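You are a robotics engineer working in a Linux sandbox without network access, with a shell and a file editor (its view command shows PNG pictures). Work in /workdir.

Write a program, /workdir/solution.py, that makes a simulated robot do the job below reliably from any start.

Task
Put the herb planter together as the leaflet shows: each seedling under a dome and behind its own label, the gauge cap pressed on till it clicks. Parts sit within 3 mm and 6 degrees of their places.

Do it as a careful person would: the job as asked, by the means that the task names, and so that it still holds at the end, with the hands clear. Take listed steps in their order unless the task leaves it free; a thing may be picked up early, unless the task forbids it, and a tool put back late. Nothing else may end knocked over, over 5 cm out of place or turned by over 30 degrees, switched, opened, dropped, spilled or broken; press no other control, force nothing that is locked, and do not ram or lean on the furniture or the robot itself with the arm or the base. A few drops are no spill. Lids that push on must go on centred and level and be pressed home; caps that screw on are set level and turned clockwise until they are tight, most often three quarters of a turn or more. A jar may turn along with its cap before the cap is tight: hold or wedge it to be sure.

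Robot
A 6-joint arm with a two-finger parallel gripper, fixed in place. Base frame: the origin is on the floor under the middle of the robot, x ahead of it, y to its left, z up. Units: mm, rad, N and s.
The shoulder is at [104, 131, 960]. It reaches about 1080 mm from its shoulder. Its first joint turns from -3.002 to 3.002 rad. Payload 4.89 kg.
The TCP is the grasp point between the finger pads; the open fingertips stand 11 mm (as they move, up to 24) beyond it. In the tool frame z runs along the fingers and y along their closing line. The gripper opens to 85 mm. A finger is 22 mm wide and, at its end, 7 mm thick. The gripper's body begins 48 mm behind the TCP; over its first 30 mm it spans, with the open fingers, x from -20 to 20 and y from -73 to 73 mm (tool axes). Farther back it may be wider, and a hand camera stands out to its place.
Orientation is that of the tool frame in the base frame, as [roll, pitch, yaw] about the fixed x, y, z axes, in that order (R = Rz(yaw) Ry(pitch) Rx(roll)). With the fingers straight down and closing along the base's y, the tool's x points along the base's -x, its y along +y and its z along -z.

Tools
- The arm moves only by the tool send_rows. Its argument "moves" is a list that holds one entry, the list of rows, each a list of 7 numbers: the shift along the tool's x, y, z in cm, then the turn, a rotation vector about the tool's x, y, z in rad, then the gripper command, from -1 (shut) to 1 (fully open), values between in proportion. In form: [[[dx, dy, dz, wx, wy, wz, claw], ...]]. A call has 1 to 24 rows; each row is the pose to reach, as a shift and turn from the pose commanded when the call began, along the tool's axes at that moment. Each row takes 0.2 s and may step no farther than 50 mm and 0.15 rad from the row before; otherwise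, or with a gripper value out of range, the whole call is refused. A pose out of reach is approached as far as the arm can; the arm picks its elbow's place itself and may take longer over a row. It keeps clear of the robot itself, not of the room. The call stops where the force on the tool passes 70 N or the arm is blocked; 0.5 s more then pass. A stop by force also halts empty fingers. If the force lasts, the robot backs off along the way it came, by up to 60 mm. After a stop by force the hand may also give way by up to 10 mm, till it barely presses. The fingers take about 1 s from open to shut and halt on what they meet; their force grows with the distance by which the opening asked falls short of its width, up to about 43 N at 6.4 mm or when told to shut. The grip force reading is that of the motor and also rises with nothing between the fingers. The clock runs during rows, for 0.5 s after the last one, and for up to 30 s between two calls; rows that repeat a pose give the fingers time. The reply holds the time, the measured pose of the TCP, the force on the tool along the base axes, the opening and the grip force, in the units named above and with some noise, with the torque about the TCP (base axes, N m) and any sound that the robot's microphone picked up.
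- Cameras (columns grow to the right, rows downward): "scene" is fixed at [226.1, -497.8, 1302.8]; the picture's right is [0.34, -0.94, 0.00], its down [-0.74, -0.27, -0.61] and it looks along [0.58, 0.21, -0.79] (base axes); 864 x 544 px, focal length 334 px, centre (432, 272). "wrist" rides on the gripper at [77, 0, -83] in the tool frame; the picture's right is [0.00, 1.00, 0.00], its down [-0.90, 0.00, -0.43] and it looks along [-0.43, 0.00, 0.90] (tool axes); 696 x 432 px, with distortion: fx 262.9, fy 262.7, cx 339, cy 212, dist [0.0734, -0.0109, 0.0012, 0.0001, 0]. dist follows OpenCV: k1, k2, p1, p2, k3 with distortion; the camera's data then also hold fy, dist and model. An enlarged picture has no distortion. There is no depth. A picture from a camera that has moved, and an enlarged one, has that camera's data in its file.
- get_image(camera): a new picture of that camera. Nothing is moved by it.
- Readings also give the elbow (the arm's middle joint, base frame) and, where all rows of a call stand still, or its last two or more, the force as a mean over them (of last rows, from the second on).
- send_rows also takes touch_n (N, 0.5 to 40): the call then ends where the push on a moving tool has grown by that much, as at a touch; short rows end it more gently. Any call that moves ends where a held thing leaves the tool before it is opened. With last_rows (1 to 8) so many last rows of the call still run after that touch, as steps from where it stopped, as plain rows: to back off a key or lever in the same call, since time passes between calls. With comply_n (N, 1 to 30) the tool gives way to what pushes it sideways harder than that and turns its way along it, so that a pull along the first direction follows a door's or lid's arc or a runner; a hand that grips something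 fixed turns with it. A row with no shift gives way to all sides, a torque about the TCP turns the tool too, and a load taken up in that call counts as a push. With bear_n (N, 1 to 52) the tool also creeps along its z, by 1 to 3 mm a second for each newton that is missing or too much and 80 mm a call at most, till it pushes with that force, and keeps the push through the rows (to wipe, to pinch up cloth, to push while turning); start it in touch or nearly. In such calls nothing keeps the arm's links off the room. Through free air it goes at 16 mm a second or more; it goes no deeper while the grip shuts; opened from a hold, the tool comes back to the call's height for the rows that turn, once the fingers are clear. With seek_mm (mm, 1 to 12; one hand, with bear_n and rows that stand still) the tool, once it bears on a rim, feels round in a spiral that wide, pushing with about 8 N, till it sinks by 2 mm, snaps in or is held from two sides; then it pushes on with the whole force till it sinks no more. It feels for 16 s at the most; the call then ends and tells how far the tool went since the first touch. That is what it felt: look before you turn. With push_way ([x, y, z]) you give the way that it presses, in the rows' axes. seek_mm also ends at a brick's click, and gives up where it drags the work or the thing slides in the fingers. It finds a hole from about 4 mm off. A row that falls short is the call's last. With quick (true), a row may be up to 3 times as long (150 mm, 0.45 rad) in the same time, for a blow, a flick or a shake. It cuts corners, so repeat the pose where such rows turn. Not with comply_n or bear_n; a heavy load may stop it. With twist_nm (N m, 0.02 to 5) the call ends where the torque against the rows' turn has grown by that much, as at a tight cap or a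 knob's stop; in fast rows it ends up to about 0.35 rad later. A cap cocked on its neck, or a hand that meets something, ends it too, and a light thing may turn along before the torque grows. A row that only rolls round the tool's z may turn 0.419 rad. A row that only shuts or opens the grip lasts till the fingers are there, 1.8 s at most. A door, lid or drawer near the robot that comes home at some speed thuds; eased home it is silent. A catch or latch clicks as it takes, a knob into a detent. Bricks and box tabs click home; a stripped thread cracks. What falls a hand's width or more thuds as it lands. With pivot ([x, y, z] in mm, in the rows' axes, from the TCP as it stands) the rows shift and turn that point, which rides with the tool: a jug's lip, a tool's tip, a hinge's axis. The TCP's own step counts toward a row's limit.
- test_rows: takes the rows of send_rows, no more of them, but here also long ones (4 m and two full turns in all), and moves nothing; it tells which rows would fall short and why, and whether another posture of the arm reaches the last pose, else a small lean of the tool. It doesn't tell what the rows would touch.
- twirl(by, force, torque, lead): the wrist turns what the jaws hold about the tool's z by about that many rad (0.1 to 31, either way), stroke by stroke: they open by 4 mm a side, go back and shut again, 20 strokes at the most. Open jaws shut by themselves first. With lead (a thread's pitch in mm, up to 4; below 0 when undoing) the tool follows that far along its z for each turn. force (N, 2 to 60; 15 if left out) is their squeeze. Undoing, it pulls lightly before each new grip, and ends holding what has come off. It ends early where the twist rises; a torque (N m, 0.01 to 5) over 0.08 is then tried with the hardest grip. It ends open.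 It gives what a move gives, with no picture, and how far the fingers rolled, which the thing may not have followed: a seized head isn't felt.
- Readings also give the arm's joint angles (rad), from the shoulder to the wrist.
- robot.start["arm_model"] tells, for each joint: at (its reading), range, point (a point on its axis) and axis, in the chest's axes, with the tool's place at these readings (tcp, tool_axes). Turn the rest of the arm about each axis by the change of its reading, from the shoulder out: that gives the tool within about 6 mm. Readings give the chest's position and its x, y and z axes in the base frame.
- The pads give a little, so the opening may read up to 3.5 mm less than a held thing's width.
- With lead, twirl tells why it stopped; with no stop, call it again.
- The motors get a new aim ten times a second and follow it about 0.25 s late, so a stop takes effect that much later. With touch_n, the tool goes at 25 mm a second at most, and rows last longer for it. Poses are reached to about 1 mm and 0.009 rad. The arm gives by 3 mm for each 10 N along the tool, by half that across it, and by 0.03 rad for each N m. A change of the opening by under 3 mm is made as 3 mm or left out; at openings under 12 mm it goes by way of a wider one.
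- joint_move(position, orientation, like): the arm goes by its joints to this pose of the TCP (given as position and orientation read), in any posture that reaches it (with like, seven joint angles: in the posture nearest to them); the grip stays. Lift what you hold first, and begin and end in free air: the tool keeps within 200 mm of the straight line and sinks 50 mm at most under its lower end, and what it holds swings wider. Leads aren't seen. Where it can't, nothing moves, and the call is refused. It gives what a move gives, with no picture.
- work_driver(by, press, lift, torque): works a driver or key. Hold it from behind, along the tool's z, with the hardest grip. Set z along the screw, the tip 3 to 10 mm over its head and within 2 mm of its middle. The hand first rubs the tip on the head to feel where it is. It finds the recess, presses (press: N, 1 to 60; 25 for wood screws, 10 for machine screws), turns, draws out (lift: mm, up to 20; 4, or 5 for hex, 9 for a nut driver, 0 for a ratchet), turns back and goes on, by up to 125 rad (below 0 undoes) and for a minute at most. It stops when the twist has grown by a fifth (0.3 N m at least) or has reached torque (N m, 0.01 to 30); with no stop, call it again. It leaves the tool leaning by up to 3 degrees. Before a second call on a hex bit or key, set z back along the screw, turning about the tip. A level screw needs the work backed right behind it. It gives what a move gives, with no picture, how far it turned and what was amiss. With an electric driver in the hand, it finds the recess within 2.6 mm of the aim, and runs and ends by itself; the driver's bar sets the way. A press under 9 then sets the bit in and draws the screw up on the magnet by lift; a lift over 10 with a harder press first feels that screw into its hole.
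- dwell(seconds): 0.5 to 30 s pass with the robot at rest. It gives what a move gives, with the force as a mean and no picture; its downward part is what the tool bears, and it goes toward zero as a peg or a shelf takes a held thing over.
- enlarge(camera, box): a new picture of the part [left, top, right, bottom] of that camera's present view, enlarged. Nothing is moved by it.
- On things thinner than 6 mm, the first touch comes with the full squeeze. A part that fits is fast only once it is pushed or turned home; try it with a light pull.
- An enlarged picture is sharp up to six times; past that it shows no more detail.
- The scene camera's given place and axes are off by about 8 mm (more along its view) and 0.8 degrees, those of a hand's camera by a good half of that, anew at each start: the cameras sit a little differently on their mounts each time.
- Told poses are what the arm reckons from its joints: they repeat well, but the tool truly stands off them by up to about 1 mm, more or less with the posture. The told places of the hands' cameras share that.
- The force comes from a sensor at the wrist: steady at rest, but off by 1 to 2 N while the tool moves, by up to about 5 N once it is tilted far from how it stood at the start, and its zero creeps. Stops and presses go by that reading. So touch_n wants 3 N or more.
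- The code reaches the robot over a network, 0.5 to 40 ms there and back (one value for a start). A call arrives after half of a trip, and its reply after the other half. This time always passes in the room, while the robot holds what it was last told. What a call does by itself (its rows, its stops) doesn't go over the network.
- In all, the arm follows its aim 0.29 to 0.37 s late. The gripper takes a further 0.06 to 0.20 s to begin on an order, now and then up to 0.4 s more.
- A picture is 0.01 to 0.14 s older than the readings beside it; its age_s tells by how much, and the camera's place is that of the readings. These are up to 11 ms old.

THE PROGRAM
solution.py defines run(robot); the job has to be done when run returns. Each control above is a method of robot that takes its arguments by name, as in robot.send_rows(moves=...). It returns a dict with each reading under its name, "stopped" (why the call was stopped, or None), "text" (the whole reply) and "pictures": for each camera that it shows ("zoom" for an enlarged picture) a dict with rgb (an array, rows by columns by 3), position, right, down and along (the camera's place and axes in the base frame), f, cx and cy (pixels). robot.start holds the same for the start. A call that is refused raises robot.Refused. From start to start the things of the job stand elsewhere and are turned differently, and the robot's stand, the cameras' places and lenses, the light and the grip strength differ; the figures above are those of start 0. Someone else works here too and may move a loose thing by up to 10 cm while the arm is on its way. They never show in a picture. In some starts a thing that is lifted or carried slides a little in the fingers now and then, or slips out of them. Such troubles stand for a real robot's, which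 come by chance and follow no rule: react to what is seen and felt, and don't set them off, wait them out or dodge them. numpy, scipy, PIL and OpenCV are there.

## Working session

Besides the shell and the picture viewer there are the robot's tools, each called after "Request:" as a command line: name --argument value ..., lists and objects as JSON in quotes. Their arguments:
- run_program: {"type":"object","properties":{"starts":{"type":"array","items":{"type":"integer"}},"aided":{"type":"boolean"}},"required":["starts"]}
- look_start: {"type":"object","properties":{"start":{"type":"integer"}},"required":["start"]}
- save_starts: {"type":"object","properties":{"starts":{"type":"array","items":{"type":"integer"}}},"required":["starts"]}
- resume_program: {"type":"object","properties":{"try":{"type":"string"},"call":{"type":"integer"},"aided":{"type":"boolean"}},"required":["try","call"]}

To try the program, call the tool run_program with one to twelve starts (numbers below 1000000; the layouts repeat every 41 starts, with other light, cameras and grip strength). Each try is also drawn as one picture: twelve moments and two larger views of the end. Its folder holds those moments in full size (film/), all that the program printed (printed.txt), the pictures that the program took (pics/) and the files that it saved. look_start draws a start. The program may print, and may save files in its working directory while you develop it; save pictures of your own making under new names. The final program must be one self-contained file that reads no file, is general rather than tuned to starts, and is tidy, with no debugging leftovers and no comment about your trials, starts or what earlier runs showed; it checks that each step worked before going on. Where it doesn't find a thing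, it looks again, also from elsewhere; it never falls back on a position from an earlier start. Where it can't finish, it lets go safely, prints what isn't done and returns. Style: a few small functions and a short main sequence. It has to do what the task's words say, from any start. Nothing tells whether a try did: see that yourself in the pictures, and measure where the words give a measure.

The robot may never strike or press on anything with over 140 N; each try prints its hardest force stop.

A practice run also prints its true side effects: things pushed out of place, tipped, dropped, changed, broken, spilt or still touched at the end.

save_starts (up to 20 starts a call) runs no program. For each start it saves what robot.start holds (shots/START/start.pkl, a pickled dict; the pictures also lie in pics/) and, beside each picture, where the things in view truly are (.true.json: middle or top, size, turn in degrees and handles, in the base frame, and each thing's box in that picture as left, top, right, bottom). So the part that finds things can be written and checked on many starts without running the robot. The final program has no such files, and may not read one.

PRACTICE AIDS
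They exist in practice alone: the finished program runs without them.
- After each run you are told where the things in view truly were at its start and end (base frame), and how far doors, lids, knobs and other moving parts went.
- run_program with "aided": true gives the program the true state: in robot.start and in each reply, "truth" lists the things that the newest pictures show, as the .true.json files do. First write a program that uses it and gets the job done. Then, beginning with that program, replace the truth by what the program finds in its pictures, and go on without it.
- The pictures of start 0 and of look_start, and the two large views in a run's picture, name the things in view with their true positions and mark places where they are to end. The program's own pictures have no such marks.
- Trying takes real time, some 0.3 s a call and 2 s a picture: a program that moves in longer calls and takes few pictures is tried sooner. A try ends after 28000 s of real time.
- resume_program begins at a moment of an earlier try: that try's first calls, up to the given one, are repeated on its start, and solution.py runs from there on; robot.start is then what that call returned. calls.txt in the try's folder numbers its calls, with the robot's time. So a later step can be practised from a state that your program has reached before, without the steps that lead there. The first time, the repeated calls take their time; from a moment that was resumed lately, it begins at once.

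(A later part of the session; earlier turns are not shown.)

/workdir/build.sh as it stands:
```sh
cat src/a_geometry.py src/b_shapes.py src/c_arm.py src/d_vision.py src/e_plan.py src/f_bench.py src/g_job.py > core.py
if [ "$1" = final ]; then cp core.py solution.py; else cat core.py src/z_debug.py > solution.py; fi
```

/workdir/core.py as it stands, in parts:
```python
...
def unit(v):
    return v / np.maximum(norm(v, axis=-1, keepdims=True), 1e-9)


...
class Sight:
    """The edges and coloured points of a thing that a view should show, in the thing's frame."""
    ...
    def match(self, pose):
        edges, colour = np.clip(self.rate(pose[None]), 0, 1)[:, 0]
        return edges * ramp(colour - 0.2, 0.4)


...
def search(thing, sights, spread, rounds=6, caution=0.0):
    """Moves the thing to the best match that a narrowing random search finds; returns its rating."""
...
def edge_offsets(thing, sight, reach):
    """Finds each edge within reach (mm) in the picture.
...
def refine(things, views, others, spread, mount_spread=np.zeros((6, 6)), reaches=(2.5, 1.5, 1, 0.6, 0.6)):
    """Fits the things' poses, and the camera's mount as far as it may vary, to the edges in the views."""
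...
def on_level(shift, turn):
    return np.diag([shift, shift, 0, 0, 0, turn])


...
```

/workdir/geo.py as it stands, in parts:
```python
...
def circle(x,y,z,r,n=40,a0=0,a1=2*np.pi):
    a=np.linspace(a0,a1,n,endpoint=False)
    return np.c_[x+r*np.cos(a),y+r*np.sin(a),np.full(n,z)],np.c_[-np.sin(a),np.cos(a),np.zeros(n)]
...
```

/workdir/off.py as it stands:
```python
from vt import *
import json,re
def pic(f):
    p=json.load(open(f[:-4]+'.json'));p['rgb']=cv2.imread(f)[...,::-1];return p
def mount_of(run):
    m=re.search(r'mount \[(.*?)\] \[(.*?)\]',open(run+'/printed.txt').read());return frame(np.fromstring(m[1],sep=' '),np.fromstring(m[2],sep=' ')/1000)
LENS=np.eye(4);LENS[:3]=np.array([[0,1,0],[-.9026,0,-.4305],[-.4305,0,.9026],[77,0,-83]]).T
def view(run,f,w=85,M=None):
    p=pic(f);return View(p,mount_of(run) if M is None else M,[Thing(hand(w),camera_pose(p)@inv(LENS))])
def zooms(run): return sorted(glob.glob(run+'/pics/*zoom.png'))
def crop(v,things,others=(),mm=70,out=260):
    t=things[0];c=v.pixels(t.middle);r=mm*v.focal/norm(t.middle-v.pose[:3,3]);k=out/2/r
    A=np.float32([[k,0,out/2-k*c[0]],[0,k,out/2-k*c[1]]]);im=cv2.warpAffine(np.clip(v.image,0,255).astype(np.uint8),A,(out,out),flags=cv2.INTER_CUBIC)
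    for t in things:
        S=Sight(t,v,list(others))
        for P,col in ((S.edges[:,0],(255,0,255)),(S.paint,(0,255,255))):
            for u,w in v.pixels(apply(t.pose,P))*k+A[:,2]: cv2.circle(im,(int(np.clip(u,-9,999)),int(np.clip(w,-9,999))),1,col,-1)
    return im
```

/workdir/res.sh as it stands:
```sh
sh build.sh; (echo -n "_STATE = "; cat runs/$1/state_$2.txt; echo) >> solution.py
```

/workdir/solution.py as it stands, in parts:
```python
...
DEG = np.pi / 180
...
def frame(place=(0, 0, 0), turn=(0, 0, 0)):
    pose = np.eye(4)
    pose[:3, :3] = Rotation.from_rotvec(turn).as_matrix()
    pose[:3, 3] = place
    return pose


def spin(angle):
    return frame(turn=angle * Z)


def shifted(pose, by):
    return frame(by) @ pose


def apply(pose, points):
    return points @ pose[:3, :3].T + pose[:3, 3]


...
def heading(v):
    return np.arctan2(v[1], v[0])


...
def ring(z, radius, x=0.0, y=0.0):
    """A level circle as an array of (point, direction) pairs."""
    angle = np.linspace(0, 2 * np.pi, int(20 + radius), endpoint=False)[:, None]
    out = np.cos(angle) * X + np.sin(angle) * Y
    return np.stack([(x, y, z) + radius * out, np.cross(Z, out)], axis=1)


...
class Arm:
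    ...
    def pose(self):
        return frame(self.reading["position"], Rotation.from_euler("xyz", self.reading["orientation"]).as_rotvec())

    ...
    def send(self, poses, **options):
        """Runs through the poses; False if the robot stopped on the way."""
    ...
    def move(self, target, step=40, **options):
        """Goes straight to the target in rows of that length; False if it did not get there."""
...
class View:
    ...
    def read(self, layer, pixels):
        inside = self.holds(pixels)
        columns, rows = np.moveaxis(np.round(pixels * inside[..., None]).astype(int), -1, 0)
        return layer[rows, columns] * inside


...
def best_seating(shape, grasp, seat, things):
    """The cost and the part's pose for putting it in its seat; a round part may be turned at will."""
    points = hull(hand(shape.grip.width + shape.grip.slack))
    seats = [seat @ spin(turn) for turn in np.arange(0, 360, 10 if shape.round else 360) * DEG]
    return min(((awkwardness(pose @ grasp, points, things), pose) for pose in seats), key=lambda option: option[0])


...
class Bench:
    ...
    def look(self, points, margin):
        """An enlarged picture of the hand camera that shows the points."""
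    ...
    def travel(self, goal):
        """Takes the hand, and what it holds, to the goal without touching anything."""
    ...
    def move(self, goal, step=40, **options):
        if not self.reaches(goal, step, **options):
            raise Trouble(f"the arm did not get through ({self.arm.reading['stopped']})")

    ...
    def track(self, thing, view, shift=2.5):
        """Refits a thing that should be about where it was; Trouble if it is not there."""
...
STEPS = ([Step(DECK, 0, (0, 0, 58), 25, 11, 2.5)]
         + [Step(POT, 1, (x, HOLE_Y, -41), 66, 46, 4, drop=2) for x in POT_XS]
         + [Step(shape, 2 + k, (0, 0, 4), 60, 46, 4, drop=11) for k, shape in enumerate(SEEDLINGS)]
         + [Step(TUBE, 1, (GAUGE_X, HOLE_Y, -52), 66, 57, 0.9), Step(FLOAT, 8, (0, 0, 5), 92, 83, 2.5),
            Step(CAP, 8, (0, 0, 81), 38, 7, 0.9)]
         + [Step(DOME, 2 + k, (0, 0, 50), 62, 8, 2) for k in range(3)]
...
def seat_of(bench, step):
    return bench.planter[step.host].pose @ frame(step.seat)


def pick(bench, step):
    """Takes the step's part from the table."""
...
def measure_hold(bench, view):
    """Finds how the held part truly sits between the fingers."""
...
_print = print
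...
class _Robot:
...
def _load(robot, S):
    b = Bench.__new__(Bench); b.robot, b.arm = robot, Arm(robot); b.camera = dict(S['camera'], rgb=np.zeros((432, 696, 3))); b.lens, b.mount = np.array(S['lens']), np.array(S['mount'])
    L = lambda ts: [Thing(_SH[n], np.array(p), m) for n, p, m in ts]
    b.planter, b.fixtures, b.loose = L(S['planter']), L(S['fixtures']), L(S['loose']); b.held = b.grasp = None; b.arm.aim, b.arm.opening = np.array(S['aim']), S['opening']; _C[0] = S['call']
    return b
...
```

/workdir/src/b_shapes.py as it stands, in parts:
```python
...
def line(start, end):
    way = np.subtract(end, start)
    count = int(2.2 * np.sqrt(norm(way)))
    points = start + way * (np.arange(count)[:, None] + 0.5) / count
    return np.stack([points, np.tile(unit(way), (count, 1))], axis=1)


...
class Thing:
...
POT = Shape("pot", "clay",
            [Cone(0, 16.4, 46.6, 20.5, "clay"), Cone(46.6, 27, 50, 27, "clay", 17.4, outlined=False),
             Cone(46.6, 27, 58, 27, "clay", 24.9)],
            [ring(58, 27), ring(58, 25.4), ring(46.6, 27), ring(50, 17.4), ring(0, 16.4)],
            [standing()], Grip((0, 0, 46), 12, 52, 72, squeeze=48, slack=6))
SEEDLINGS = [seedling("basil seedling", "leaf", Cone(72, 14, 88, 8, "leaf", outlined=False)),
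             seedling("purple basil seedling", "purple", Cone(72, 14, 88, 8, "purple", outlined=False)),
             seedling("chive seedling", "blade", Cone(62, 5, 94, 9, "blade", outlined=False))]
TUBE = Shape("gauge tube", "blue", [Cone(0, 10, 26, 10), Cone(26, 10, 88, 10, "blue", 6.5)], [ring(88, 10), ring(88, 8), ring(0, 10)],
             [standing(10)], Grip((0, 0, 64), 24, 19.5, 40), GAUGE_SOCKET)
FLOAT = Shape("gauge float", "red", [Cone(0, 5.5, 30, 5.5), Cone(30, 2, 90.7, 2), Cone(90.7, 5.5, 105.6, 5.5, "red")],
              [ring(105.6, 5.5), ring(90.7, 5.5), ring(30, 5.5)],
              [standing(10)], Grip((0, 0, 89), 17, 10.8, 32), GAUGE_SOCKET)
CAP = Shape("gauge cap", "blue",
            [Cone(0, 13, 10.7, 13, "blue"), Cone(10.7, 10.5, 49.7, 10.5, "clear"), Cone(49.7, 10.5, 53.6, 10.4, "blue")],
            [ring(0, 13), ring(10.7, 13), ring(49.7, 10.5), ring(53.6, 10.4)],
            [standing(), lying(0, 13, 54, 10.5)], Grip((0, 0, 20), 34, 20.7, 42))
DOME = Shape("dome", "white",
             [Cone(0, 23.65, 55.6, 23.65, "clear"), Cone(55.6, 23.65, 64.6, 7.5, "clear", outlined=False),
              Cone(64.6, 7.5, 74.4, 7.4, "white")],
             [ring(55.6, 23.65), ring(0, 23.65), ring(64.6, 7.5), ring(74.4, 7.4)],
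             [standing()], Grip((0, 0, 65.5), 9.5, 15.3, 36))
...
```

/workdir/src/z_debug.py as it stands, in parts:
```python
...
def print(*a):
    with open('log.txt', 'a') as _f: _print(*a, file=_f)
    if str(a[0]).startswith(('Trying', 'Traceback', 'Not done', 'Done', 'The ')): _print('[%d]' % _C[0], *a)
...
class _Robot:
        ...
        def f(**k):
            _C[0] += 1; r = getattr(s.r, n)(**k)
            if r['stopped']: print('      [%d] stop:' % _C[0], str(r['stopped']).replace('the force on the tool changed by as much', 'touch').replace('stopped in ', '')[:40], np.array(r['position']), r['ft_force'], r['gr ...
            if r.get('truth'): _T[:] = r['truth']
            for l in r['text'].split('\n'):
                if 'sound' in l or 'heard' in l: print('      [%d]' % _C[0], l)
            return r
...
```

View /workdir/runs/019_start1/film.png

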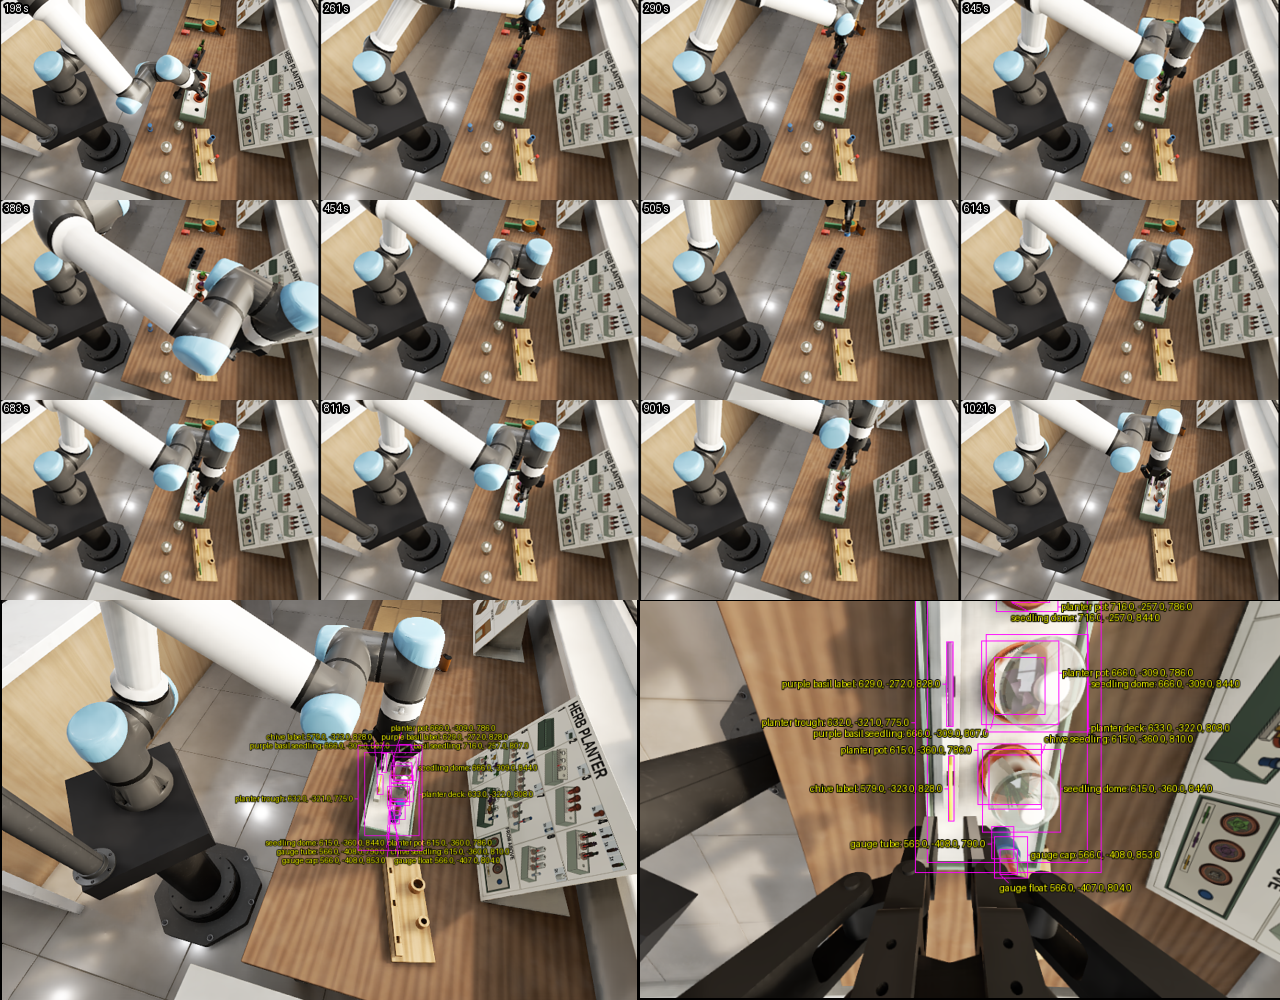

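```bash
cd /workdir && python - <<'E'
import re,numpy as np,matplotlib
E
python - <<'E'
import re,numpy as np,cv2
im=np.full((500,500,3),255,np.uint8);k=0
cols=[(255,0,0),(0,160,0),(0,0,255),(0,0,0),(200,0,200)]
for l in open('/workdir/runs/019_start1/log.txt'):
    if 'INSERT call' in l: c=int(l.split()[-1]); k={238:0,318:1,397:2,476:3}.get(c,-1)
    m=re.search(r'\[(\d+)\] stop.*\[ *([\d.]+) +(-[\d.]+) +([\d.]+) *\]',l)
    if m and k>=0:
        x,y,z=map(float,m.groups()[1:]);cv2.circle(im,(int(250+(x-566)*70),int(250-(y+407)*70)),4 if z>876 else 10,cols[k],-1)
        if k==3 or z<877.5 or z>879: print(k,m[1],x,y,z)
for g in range(-3,4): cv2.line(im,(250+70*g,0),(250+70*g,500),(200,200,200));cv2.line(im,(0,250+70*g),(500,250+70*g),(200,200,200))
R='/workdir/runs/019_start1/'
a=[cv2.resize(cv2.imread(R+f),(805,500))[:,150:650] for f in ('d028_held.jpg','d029_gauge_tube.jpg')]
cv2.imwrite('/workdir/tmp/a.png',np.hstack([im]+a))
E
grep -n -A3 '^48[0-9] ' runs/019_start1/calls.txt | head -0
```

```text
3 481 565.4 -407.6 878.3
3 484 566.0 -407.8 871.4
3 490 567.3 -407.0 905.4Traceback (most recent call last):
  File "<stdin>", line 1, in <module>
ModuleNotFoundError: No module named 'matplotlib'
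```

View /workdir/tmp/a.png

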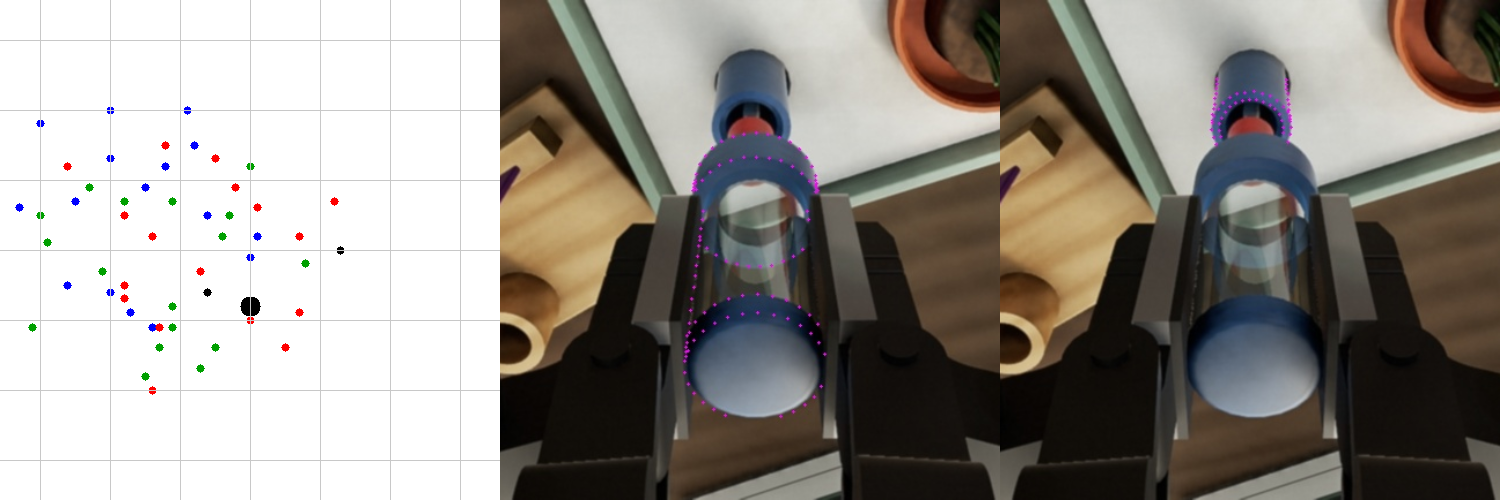

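```bash
cd /workdir && sh res.sh 019_start1 230 && cat >> solution.py <<'E'
def run(robot):
    b=_load(_Robot(robot),_STATE);arm=b.arm;step=STEPS[9];pick(b,step);part,host=b.held,b.planter[8]
    cost,seating=best_seating(part.shape,b.grasp,seat_of(b,step),b.things);turn=spin(heading((inv(host.pose)@seating)[:3,0]))
    b.travel(shifted(seat_of(b,step),step.hover*Z)@turn@b.grasp)
    view=b.look(np.vstack([apply(arm.pose@inv(b.grasp),part.shape.skin),apply(seat_of(b,step),ring(7,25)[:,0])]),8);measure_hold(b,view);b.track(host,view,shift=1.5)
    seat=seat_of(b,step)@turn;seated=seat@b.grasp;H=lambda:(arm.pose-seated)[:3,3]
    offs=[np.array([x,y,0.]) for x,y in ((0,0),(1.5,0),(0,1.5),(-1.5,0),(0,-1.5),(1.2,-1.2))]
    for o in offs:
        b.move(shifted(seated,o+11*Z),step=6);arm.move(shifted(seated,o-2.5*Z),step=2,touch_n=4);h=H();t=arm.reading['time_s']
        if h[2]>3:
            arm.send([arm.aim]*2,bear_n=8,seek_mm=4);_print('seek',o,h,'->',H(),'%.0fs'%(arm.reading['time_s']-t),arm.reading['ft_force'],str(arm.reading['stopped'])[:170]);arm.aim=arm.pose
        else: _print('direct',o,h)
        b.move(shifted(arm.aim,(11-H()[2])*Z),step=3)
    for o in offs:
        # low edge toward +x of seat; pivot at the bore's low edge
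        def P(dx,dz,a): return shifted(seat@frame((10.3+dx,0,7+dz),a*DEG*Y)@frame((-10.3,0,0))@b.grasp,o)
        b.move(P(2.5,5,10),step=6);r1=arm.move(P(2.5,-2,10),step=2,touch_n=4);h1=H()
        arm.send([P(dx,-2,10) for dx in np.arange(2,-2.6,-.5)]+[P(-2.5,-2,10)]*2);f=arm.reading['ft_force']
        arm.send([P(-2.5,-2,a) for a in np.arange(9,-.1,-1)]+[P(-2.5,-2,0)]*2);f2=arm.reading['ft_force'];h2=H()
        arm.move(P(-1,-9.5,0),step=1.5,touch_n=5);_print('tilt',o,r1,f,f2,h2,'->',H(),arm.reading['ft_force'])
        b.move(shifted(arm.aim,(12-H()[2])*Z),step=3)
E
```

```text
(no output)
```

Request:
resume_program --try "019_start1" --call 230

```text
start 1: the program crashed; ended at 445 s after 16 calls; force stops 0; side effects: planter cap is still touched; picture: runs/020_start1/film.png
truly, at the start (base frame, mm): planter deck middle [501.0, -230.0, 750.0], turned -133.0 degrees; planter pot middle [1098.0, -183.0, 769.0], turned -127.0 degrees; basil seedling middle [838.0, -71.0, 791.0], turned -145.0 degrees; basil label middle [419.0, -628.0, 774.0], turned -121.0 degrees; seedling dome middle [448.0, -430.0, 777.0], turned -123.0 degrees; planter pot middle [677.0, -94.0, 769.0], turned 153.0 degrees; purple basil seedling middle [779.0, -112.0, 791.0], turned -145.0 degrees; purple basil label middle [497.0, -500.0, 774.0], turned -121.0 degrees; seedling dome middle [346.0, -487.0, 777.0], turned -133.0 degrees; planter pot middle [962.0, -140.0, 769.0], turned -19.0 degrees; chive seedling middle [898.0, -30.0, 794.0], turned -145.0 degrees; chive label middle [458.0, -564.0, 774.0], turned -121.0 degrees; seedling dome middle [284.0, -587.0, 777.0], turned 171.0 degrees; gauge tube middle [527.0, -559.0, 794.0], turned -121.0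 degrees; gauge float middle [485.0, -627.0, 803.0], turned -121.0 degrees; gauge cap middle [331.0, -360.0, 767.0], turned -107.0 degrees
truly, at the end (base frame, mm): planter deck middle [632.0, -321.0, 808.0], turned -135.0 degrees; planter pot middle [614.0, -359.0, 786.0], turned -110.0 degrees; basil seedling middle [715.0, -257.0, 807.0], turned -159.0 degrees; basil label middle [419.0, -628.0, 774.0], turned -121.0 degrees; seedling dome middle [448.0, -430.0, 777.0], turned -123.0 degrees; planter pot middle [715.0, -257.0, 786.0], turned 171.0 degrees; purple basil seedling middle [665.0, -309.0, 807.0], turned -164.0 degrees; purple basil label middle [497.0, -500.0, 774.0], turned -121.0 degrees; seedling dome middle [346.0, -487.0, 777.0], turned -133.0 degrees; planter pot middle [665.0, -309.0, 786.0], turned -15.0 degrees; chive seedling middle [614.0, -359.0, 810.0], turned -179.0 degrees; chive label middle [458.0, -564.0, 774.0], turned -121.0 degrees; seedling dome middle [284.0, -587.0, 777.0], turned 171.0 degrees; gauge tube middle [565.0, -406.0, 790.0], turned -97.0 degrees; gauge float middle [564.0, -406.0, 804.0], turned -98.0 degrees; gauge cap middle [563.0, -405.0, 863.0], turned -102.0 degrees
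seek [0. 0. 0.] [-0.3  0.1  5.1] -> [-0.5  0.4  4.7] 17s [0.2, 0.7, 8.0] None
Traceback (most recent call last):
  File "solution.py", line 1162, in run
    b.move(shifted(arm.aim,(11-H()[2])*Z),step=3)
    ~~~~~~^^^^^^^^^^^^^^^^^^^^^^^^^^^^^^^^^^^^^^^
  File "solution.py", line 809, in move
    raise Trouble(f"the arm did not get through ({self.arm.reading['stopped']})")
<run_path>.Trouble: the arm did not get through (None)
```

```bash
cd /workdir && python - <<'E'
s=open('solution.py').read()
i=s.index("    for o in offs:\n        b.move(shifted(seated,o+11*Z)");j=s.index("    for o in offs:\n        # low edge")
open('solution.py','w').write(s[:i]+s[j:])
E
```

```text
(no output)
```

Request:
resume_program --try "019_start1" --call 230

```text
start 1: the program ran to its end; ended at 495 s after 48 calls; force stops 0; side effects: planter cap is still touched; picture: runs/021_start1/film.png
truly, at the start (base frame, mm): planter deck middle [501.0, -230.0, 750.0], turned -133.0 degrees; planter pot middle [1098.0, -183.0, 769.0], turned -127.0 degrees; basil seedling middle [838.0, -71.0, 791.0], turned -145.0 degrees; basil label middle [419.0, -628.0, 774.0], turned -121.0 degrees; seedling dome middle [448.0, -430.0, 777.0], turned -123.0 degrees; planter pot middle [677.0, -94.0, 769.0], turned 153.0 degrees; purple basil seedling middle [779.0, -112.0, 791.0], turned -145.0 degrees; purple basil label middle [497.0, -500.0, 774.0], turned -121.0 degrees; seedling dome middle [346.0, -487.0, 777.0], turned -133.0 degrees; planter pot middle [962.0, -140.0, 769.0], turned -19.0 degrees; chive seedling middle [898.0, -30.0, 794.0], turned -145.0 degrees; chive label middle [458.0, -564.0, 774.0], turned -121.0 degrees; seedling dome middle [284.0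, -587.0, 777.0], turned 171.0 degrees; gauge tube middle [527.0, -559.0, 794.0], turned -121.0 degrees; gauge float middle [485.0, -627.0, 803.0], turned -121.0 degrees; gauge cap middle [331.0, -360.0, 767.0], turned -107.0 degrees
truly, at the end (base frame, mm): planter deck middle [632.0, -321.0, 808.0], turned -135.0 degrees; planter pot middle [614.0, -359.0, 786.0], turned -110.0 degrees; basil seedling middle [716.0, -257.0, 807.0], turned -159.0 degrees; basil label middle [419.0, -628.0, 774.0], turned -121.0 degrees; seedling dome middle [448.0, -430.0, 777.0], turned -123.0 degrees; planter pot middle [716.0, -257.0, 786.0], turned 171.0 degrees; purple basil seedling middle [666.0, -309.0, 807.0], turned -165.0 degrees; purple basil label middle [497.0, -500.0, 774.0], turned -121.0 degrees; seedling dome middle [346.0, -487.0, 777.0], turned -133.0 degrees; planter pot middle [665.0, -308.0, 786.0], turned -15.0 degrees; chive seedling middle [614.0, -359.0, 810.0], turned -180.0 degrees; chive label middle [458.0, -564.0, 774.0], turned -121.0 degrees; seedling dome middle [284.0, -587.0, 777.0], turned 171.0 degrees; gauge tube middle [566.0, -407.0, 790.0], turned -105.0 degrees; gauge float middle [565.0, -407.0, 804.0], turned -106.0 degrees; gauge cap middle [564.0, -409.0, 871.0], turned -110.0 degrees
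tilt [0. 0. 0.] False [0.4, -0.1, 0.0] [0.8, 0.0, 0.1] [-3.  -0.7  4.5] -> [-2.3 -0.6  4.1] [0.2, 0.2, 1.0]
tilt [1.5 0.  0. ] True [0.3, -0.2, 0.5] [0.3, 0.2, -0.1] [-1.4 -0.5  4.9] -> [-0.8 -0.8  3.9] [0.4, -0.3, 1.3]
tilt [0.  1.5 0. ] True [0.9, 0.1, 0.3] [0.1, 0.7, 0.4] [-2.3  1.3  4.7] -> [-2.2  0.7  3.8] [0.3, 0.3, 0.9]
tilt [-1.5  0.   0. ] True [0.7, 0.0, 0.2] [0.2, 0.4, 0.1] [-4.2 -0.2  5. ] -> [-3.8 -0.4  4.1] [0.4, 0.1, 0.5]
tilt [ 0.  -1.5  0. ] True [0.8, 0.2, 0.0] [0.7, 0.0, -0.3] [-2.9 -1.4  5.2] -> [-2.1 -2.5  4.1] [0.6, 0.5, 0.9]
tilt [ 1.2 -1.2  0. ] True [0.9, -0.2, 0.0] [0.8, 0.2, 0.2] [-1.5 -1.5  4.8] -> [-0.7 -1.6  4. ] [0.3, 0.2, 1.1]
```

```bash
cd /workdir && cut -c1-150 runs/021_start1/log.txt | head -24; grep hold runs/020_start1/log.txt; ls runs/021_start1/film
```

```text
PICK gauge cap call 230 t 405.5
   track gauge cap [ 331.4 -359.5  740. ] moved [0.1 0.1 0. ] m0.79 #1  
   track gauge cap [ 331.3 -359.6  740. ] moved [-0.1 -0.1  0. ] m0.66 #2  
   tilt 0 roll -0.01 w 20.8 f 28.5
   hold foot(tool) [-0.1  0.7  2.6] turn [0.1 0.9 0.1] m0.53 w 20.8 #3  
   track gauge tube [ 565.2 -406.5  746. ] moved [ 0.3 -0.1  0. ] m0.65 #4  
      [244] stop: row 3: touch as was asked; the commanded [ 575.4 -404.7  890.8] [0.2, -0.1, 1.9] 20.8
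      [247] stop: row 5: touch as was asked; the commanded [ 561.9 -406.7  877.5] [0.2, 0.2, 1.0] 20.5
      [253] stop: row 5: touch as was asked; the commanded [ 563.4 -406.9  877.3] [0.4, -0.3, 1.3] 20.5
      [259] stop: row 5: touch as was asked; the commanded [ 562.  -405.4  877.2] [0.3, 0.3, 0.9] 20.5
      [265] stop: row 5: touch as was asked; the commanded [ 560.4 -406.5  877.5] [0.4, 0.1, 0.5] 20.5
      [271] stop: row 5: touch as was asked; the commanded [ 562.1 -408.6  877.5] [0.6, 0.5, 0.9] 20.5
      [277] stop: row 5: touch as was asked; the commanded [ 563.5 -407.7  877.4] [0.3, 0.2, 1.1] 20.5
   hold foot(tool) [-0.5  0.9  2.2] turn [0.2 0.7 0.1] m0.52 w 20.8 #3  
00_405s.png
01_405s.png
02_429s.png
03_429s.png
04_429s.png
05_453s.png
06_453s.png
07_477s.png
08_477s.png
09_477s.png
10_495s.png
11_495s.png
```

```bash
cd /workdir && python - <<'E'
s=open('solution.py').read()
i=s.index("    offs=[np.array([x,y,0.])")
open('solution.py','w').write(s[:i]+'''    offs=[np.array([x,y,0.]) for x,y in ((0,0),(1.3,0),(0,1.3),(-1.3,0),(0,-1.3),(1,-1),(-1,1),(1,1),(-1,-1))]
    u=spin(heading((inv(seat)@seated)[:3,0]))
    for o in offs:
        b.move(shifted(seated,o+11*Z),step=6);arm.move(shifted(seated,o-2.5*Z),step=2,touch_n=4);h=H()
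        if h[2]>3:
            rim=shifted(seat,o+h[2]*Z)@u
            def P(dx,d,a): return rim@frame((10.3+dx,0,-d),a*DEG*Y)@frame((-10.3,0,0))@inv(u)@b.grasp
            def go(a,c,n,**k): 
                r=arm.send([P(*p) for p in np.linspace(a,c,n+1)[1:]]+[P(*c)]*2,**k);return '%s %s'%('ok' if r else 'STOP',arm.reading['ft_force'])
            W=[(0,0,0),(2,-2,10),(2,2,10),(-1.5,4,10),(-1.2,4.5,0),(0,9,0)]
            out=[go(W[0],W[1],4),go(W[1],W[2],4),go(W[2],W[3],7),go(W[3],W[4],8,touch_n=10)]
            if 'STOP' not in out[-1]: out.append(go(W[4],W[5],4,touch_n=6))
            _print('tilt',o,h,*out,'->',H(),arm.width)
        else: _print('direct',o,h)
        b.move(shifted(arm.aim,(12-H()[2])*Z),step=3)
''')
E
```

```text
(no output)
```

Request:
resume_program --try "019_start1" --call 230

```text
start 1: the program ran to its end; ended at 556 s after 84 calls; force stops 0; side effects: planter cap is still touched; picture: runs/022_start1/film.png
truly, at the start (base frame, mm): planter deck middle [501.0, -230.0, 750.0], turned -133.0 degrees; planter pot middle [1098.0, -183.0, 769.0], turned -127.0 degrees; basil seedling middle [838.0, -71.0, 791.0], turned -145.0 degrees; basil label middle [419.0, -628.0, 774.0], turned -121.0 degrees; seedling dome middle [448.0, -430.0, 777.0], turned -123.0 degrees; planter pot middle [677.0, -94.0, 769.0], turned 153.0 degrees; purple basil seedling middle [779.0, -112.0, 791.0], turned -145.0 degrees; purple basil label middle [497.0, -500.0, 774.0], turned -121.0 degrees; seedling dome middle [346.0, -487.0, 777.0], turned -133.0 degrees; planter pot middle [962.0, -140.0, 769.0], turned -19.0 degrees; chive seedling middle [898.0, -30.0, 794.0], turned -145.0 degrees; chive label middle [458.0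, -564.0, 774.0], turned -121.0 degrees; seedling dome middle [284.0, -587.0, 777.0], turned 171.0 degrees; gauge tube middle [527.0, -559.0, 794.0], turned -121.0 degrees; gauge float middle [485.0, -627.0, 803.0], turned -121.0 degrees; gauge cap middle [331.0, -360.0, 767.0], turned -107.0 degrees
truly, at the end (base frame, mm): planter deck middle [633.0, -322.0, 808.0], turned -135.0 degrees; planter pot middle [615.0, -360.0, 786.0], turned -110.0 degrees; basil seedling middle [716.0, -257.0, 807.0], turned -159.0 degrees; basil label middle [419.0, -628.0, 774.0], turned -121.0 degrees; seedling dome middle [448.0, -430.0, 777.0], turned -123.0 degrees; planter pot middle [716.0, -257.0, 786.0], turned 171.0 degrees; purple basil seedling middle [666.0, -310.0, 807.0], turned -164.0 degrees; purple basil label middle [497.0, -500.0, 774.0], turned -121.0 degrees; seedling dome middle [346.0, -487.0, 777.0], turned -133.0 degrees; planter pot middle [665.0, -309.0, 786.0], turned -14.0 degrees; chive seedling middle [615.0, -360.0, 810.0], turned -179.0 degrees; chive label middle [458.0, -564.0, 774.0], turned -121.0 degrees; seedling dome middle [284.0, -587.0, 777.0], turned 171.0 degrees; gauge tube middle [566.0, -409.0, 790.0], turned -106.0 degrees; gauge float middle [566.0, -409.0, 804.0], turned -101.0 degrees; gauge cap middle [566.0, -409.0, 867.0], turned -103.0 degrees
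tilt [0. 0. 0.] [ 0.3 -0.4  5.7] ok [-0.2, 0.2, 0.2] ok [-0.1, 0.2, 0.4] ok [-0.3, 0.2, 2.8] ok [0.1, 0.3, 9.9] STOP [0.3, 0.7, 1.7] -> [ 0.7 -0.5  5.3] 20.8
tilt [1.3 0.  0. ] [ 1.8 -0.4  5.6] ok [0.1, 0.6, 0.1] ok [0.1, 0.5, 0.0] ok [0.0, 0.6, 0.5] ok [0.4, 0.5, 0.1] ok [0.0, 0.7, 4.8] -> [ 1.2 -0.3 -1.3] 20.8
tilt [0.  1.3 0. ] [-0.3  1.4  5.4] ok [0.2, 0.5, -0.3] ok [0.0, 0.5, 0.4] ok [-0.2, 0.2, 2.7] ok [0.1, 0.6, 9.9] STOP [0.1, 0.5, 1.8] -> [0.8 0.4 5.5] 20.8
tilt [-1.3  0.   0. ] [-0.7 -0.2  5.5] ok [0.3, 0.5, 0.0] ok [0.0, 0.7, 0.7] ok [0.0, 1.5, 4.5] ok [0.8, 1.6, 8.6] STOP [0.0, 0.9, 1.3] -> [-0.6 -1.   5.4] 20.8
tilt [ 0.  -1.3  0. ] [ 0.5 -1.7  5.5] ok [0.3, 0.2, 0.0] ok [0.3, 0.3, 0.5] ok [0.0, 0.7, 0.3] ok [-0.1, 0.6, 0.0] ok [0.3, 0.2, 4.4] -> [ 0.2 -1.6 -1.2] 20.8
tilt [ 1. -1.  0.] [ 1.  -1.   5.4] ok [0.3, 0.3, -0.3] ok [0.4, 0.5, 0.1] ok [0.1, 0.8, -0.5] ok [0.2, 1.0, -0.1] ok [0.1, 0.9, 4.7] -> [ 1.3 -1.  -1.3] 20.8
tilt [-1.  1.  0.] [-0.9  1.   5.3] ok [0.1, 0.3, 0.1] ok [-0.1, 0.5, 0.9] ok [-0.1, 1.1, 4.3] ok [0.0, 1.3, 8.4] STOP [-0.3, 0.9, 1.4] -> [-0.6  0.   5.5] 20.8
tilt [1. 1. 0.] [0.8 0.2 5.4] ok [0.0, 0.3, -0.1] ok [0.1, 0.8, 1.4] ok [-1.7, 1.3, 4.7] ok [-1.1, 1.2, 9.3] STOP [0.0, 0.9, 2.6] -> [2.4 0.1 5.5] 20.8
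tilt [-1. -1.  0.] [-0.8 -1.4  5.4] ok [-0.1, 0.6, -0.3] ok [0.3, 0.5, 0.1] ok [-0.3, 3.0, 4.7] ok [1.2, 1.3, 8.8] STOP [0.0, 1.1, 1.2] -> [ 0.1 -1.7  5. ] 20.8
```

```bash
cd /workdir && cat > t2.py <<'E'
from off import *
import ast
np.set_printoptions(precision=2,suppress=True,linewidth=200)
S=ast.literal_eval(open('runs/019_start1/state_230.txt').read());M=np.array(S['mount'])
def views(run): return [view(run,f,40,M) for f in zooms(run)]
V=views('runs/017_start1')[18:]+views('runs/019_start1')
def fit(shape,pose,near,name,maxd=260):
    t=Thing(shape,pose);vs=[v for v in V[near[0]:near[1]] if norm(v.pose[:3,3]-t.middle)<maxd and Sight(t,v,[]).shown>.5 and Sight(t,v,[]).match(t.pose)>.25]
    refine([t],vs,[],on_level(2,0));print(name,len(vs),t.pose[:3,3],'%.2f'%t.match)
    for e in shape.edges:
        row=[]
        for v in vs:
            s=Sight(t,v,[]);z,r=e[0,0,2],norm(e[0,0,:2]);k=(abs(s.edges[:,0,2]-z)<.01)&(abs(norm(s.edges[:,0,:2],axis=1)-r)<.01)
            if k.sum()<5: continue
            s.edges=s.edges[k];p,a,o=edge_offsets(t,s,.8);rad=unit((p-t.pose[:3,3])*(1,1,0))
            if len(o)<4: continue
            A=np.c_[(a*rad).sum(1),a[:,2]];w=np.ones(len(o))
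            for _ in range(5): x=np.linalg.solve((A.T*w)@A+np.diag([.01,.3]),(A.T*w)@o);w=1/(1+((o-A@x)/.12)**2)
            row.append('%+.2f,%+.2f(%d)'%(*x,len(o)))
        print('   z%.1f r%.2f'%(e[0,0,2],norm(e[0,0,:2])),*row)
fit(CAP,frame((331.1,-359.5,740)),(0,200),'cap')
fit(POT,frame((676.7,-93.1,740)),(0,200),'pot');fit(POT,frame((961.3,-139.5,740)),(0,200),'pot')
fit(TUBE,frame((526.2,-557.8,750)),(0,200),'tube');fit(TUBE,frame((565,-406.3,746)),(0,70),'tube in',200)
fit(DOME,frame((447.4,-429.5,740)),(0,200),'dome')
fit(FLOAT,frame((484.9,-626.3,750)),(0,200),'float')
fit(SEEDLINGS[2],frame((897.6,-29.5,745)),(0,200),'chive')
E
python t2.py
```

```text
cap 2 [ 331.12 -359.44  740.  ] 0.71
   z0.0 r13.00 -0.14,-0.02(13) +0.02,-0.21(13)
   z10.7 r13.00 -0.07,+0.18(21) +0.02,-0.13(25)
   z49.7 r10.50 -0.11,+0.12(11) +0.07,-0.03(14)
   z53.6 r10.40 -0.24,-0.15(14) -0.34,-0.48(21)
pot 2 [676.7  -93.21 740.  ] 0.74
   z58.0 r27.00 -0.07,-0.07(45) -0.08,-0.11(38)
   z58.0 r25.40 -0.02,-0.15(27) -0.43,+0.38(29)
   z46.6 r27.00 -0.16,-0.01(14) -0.16,+0.03(17)
   z50.0 r17.40 -0.08,+0.00(37) -0.04,-0.07(34)
   z0.0 r16.40 -0.50,+0.08(10)
pot 2 [ 961.27 -139.51  740.  ] 0.75
   z58.0 r27.00 -0.05,-0.11(46) -0.06,-0.12(37)
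   z58.0 r25.40 -0.08,-0.04(33) -0.06,-0.09(36)
   z46.6 r27.00 -0.14,+0.00(14) -0.16,+0.01(16)
   z50.0 r17.40 -0.08,-0.06(36) -0.04,-0.07(34)
   z0.0 r16.40 -0.56,+0.04(8) -0.31,+0.08(9)
tube 2 [ 526.16 -557.81  750.  ] 0.76
   z88.0 r10.00 +0.00,-0.20(28) -0.01,+0.15(30)
   z88.0 r8.00 -0.02,-0.08(17) +0.02,+0.16(24)
   z0.0 r10.00
tube in 0 [ 565.  -406.3  746. ] nan
   z88.0 r10.00
   z88.0 r8.00
   z0.0 r10.00
dome 2 [ 447.43 -429.47  740.  ] 0.47
   z55.6 r23.65 -0.02,-0.04(38) +0.07,+0.13(37)
   z0.0 r23.65 +0.04,-0.10(27) -0.01,-0.04(33)
   z64.6 r7.50 -0.37,-0.09(7) -0.17,-0.12(14)
   z74.4 r7.40 +0.12,-0.54(20) -0.08,-0.28(18)
float 2 [ 484.85 -626.26  750.  ] 0.65
   z105.6 r5.50 +0.06,-0.19(21) +0.04,-0.58(17)
   z90.7 r5.50 -0.03,+0.26(11) +0.10,+0.13(11)
   z30.0 r5.50 +0.08,+0.56(20) +0.10,+0.37(21)
chive 2 [897.55 -29.53 745.  ] 0.51
   z59.5 r16.20 -0.11,+0.19(16) -0.13,-0.01(22)
   z0.0 r11.60 -0.12,+0.00(4)
numpy/_core/fromnumeric.py:3860: RuntimeWarning: Mean of empty slice.
  return _methods._mean(a, axis=axis, dtype=dtype,
numpy/_core/_methods.py:144: RuntimeWarning: invalid value encountered in scalar divide
  ret = ret.dtype.type(ret / rcount)
```

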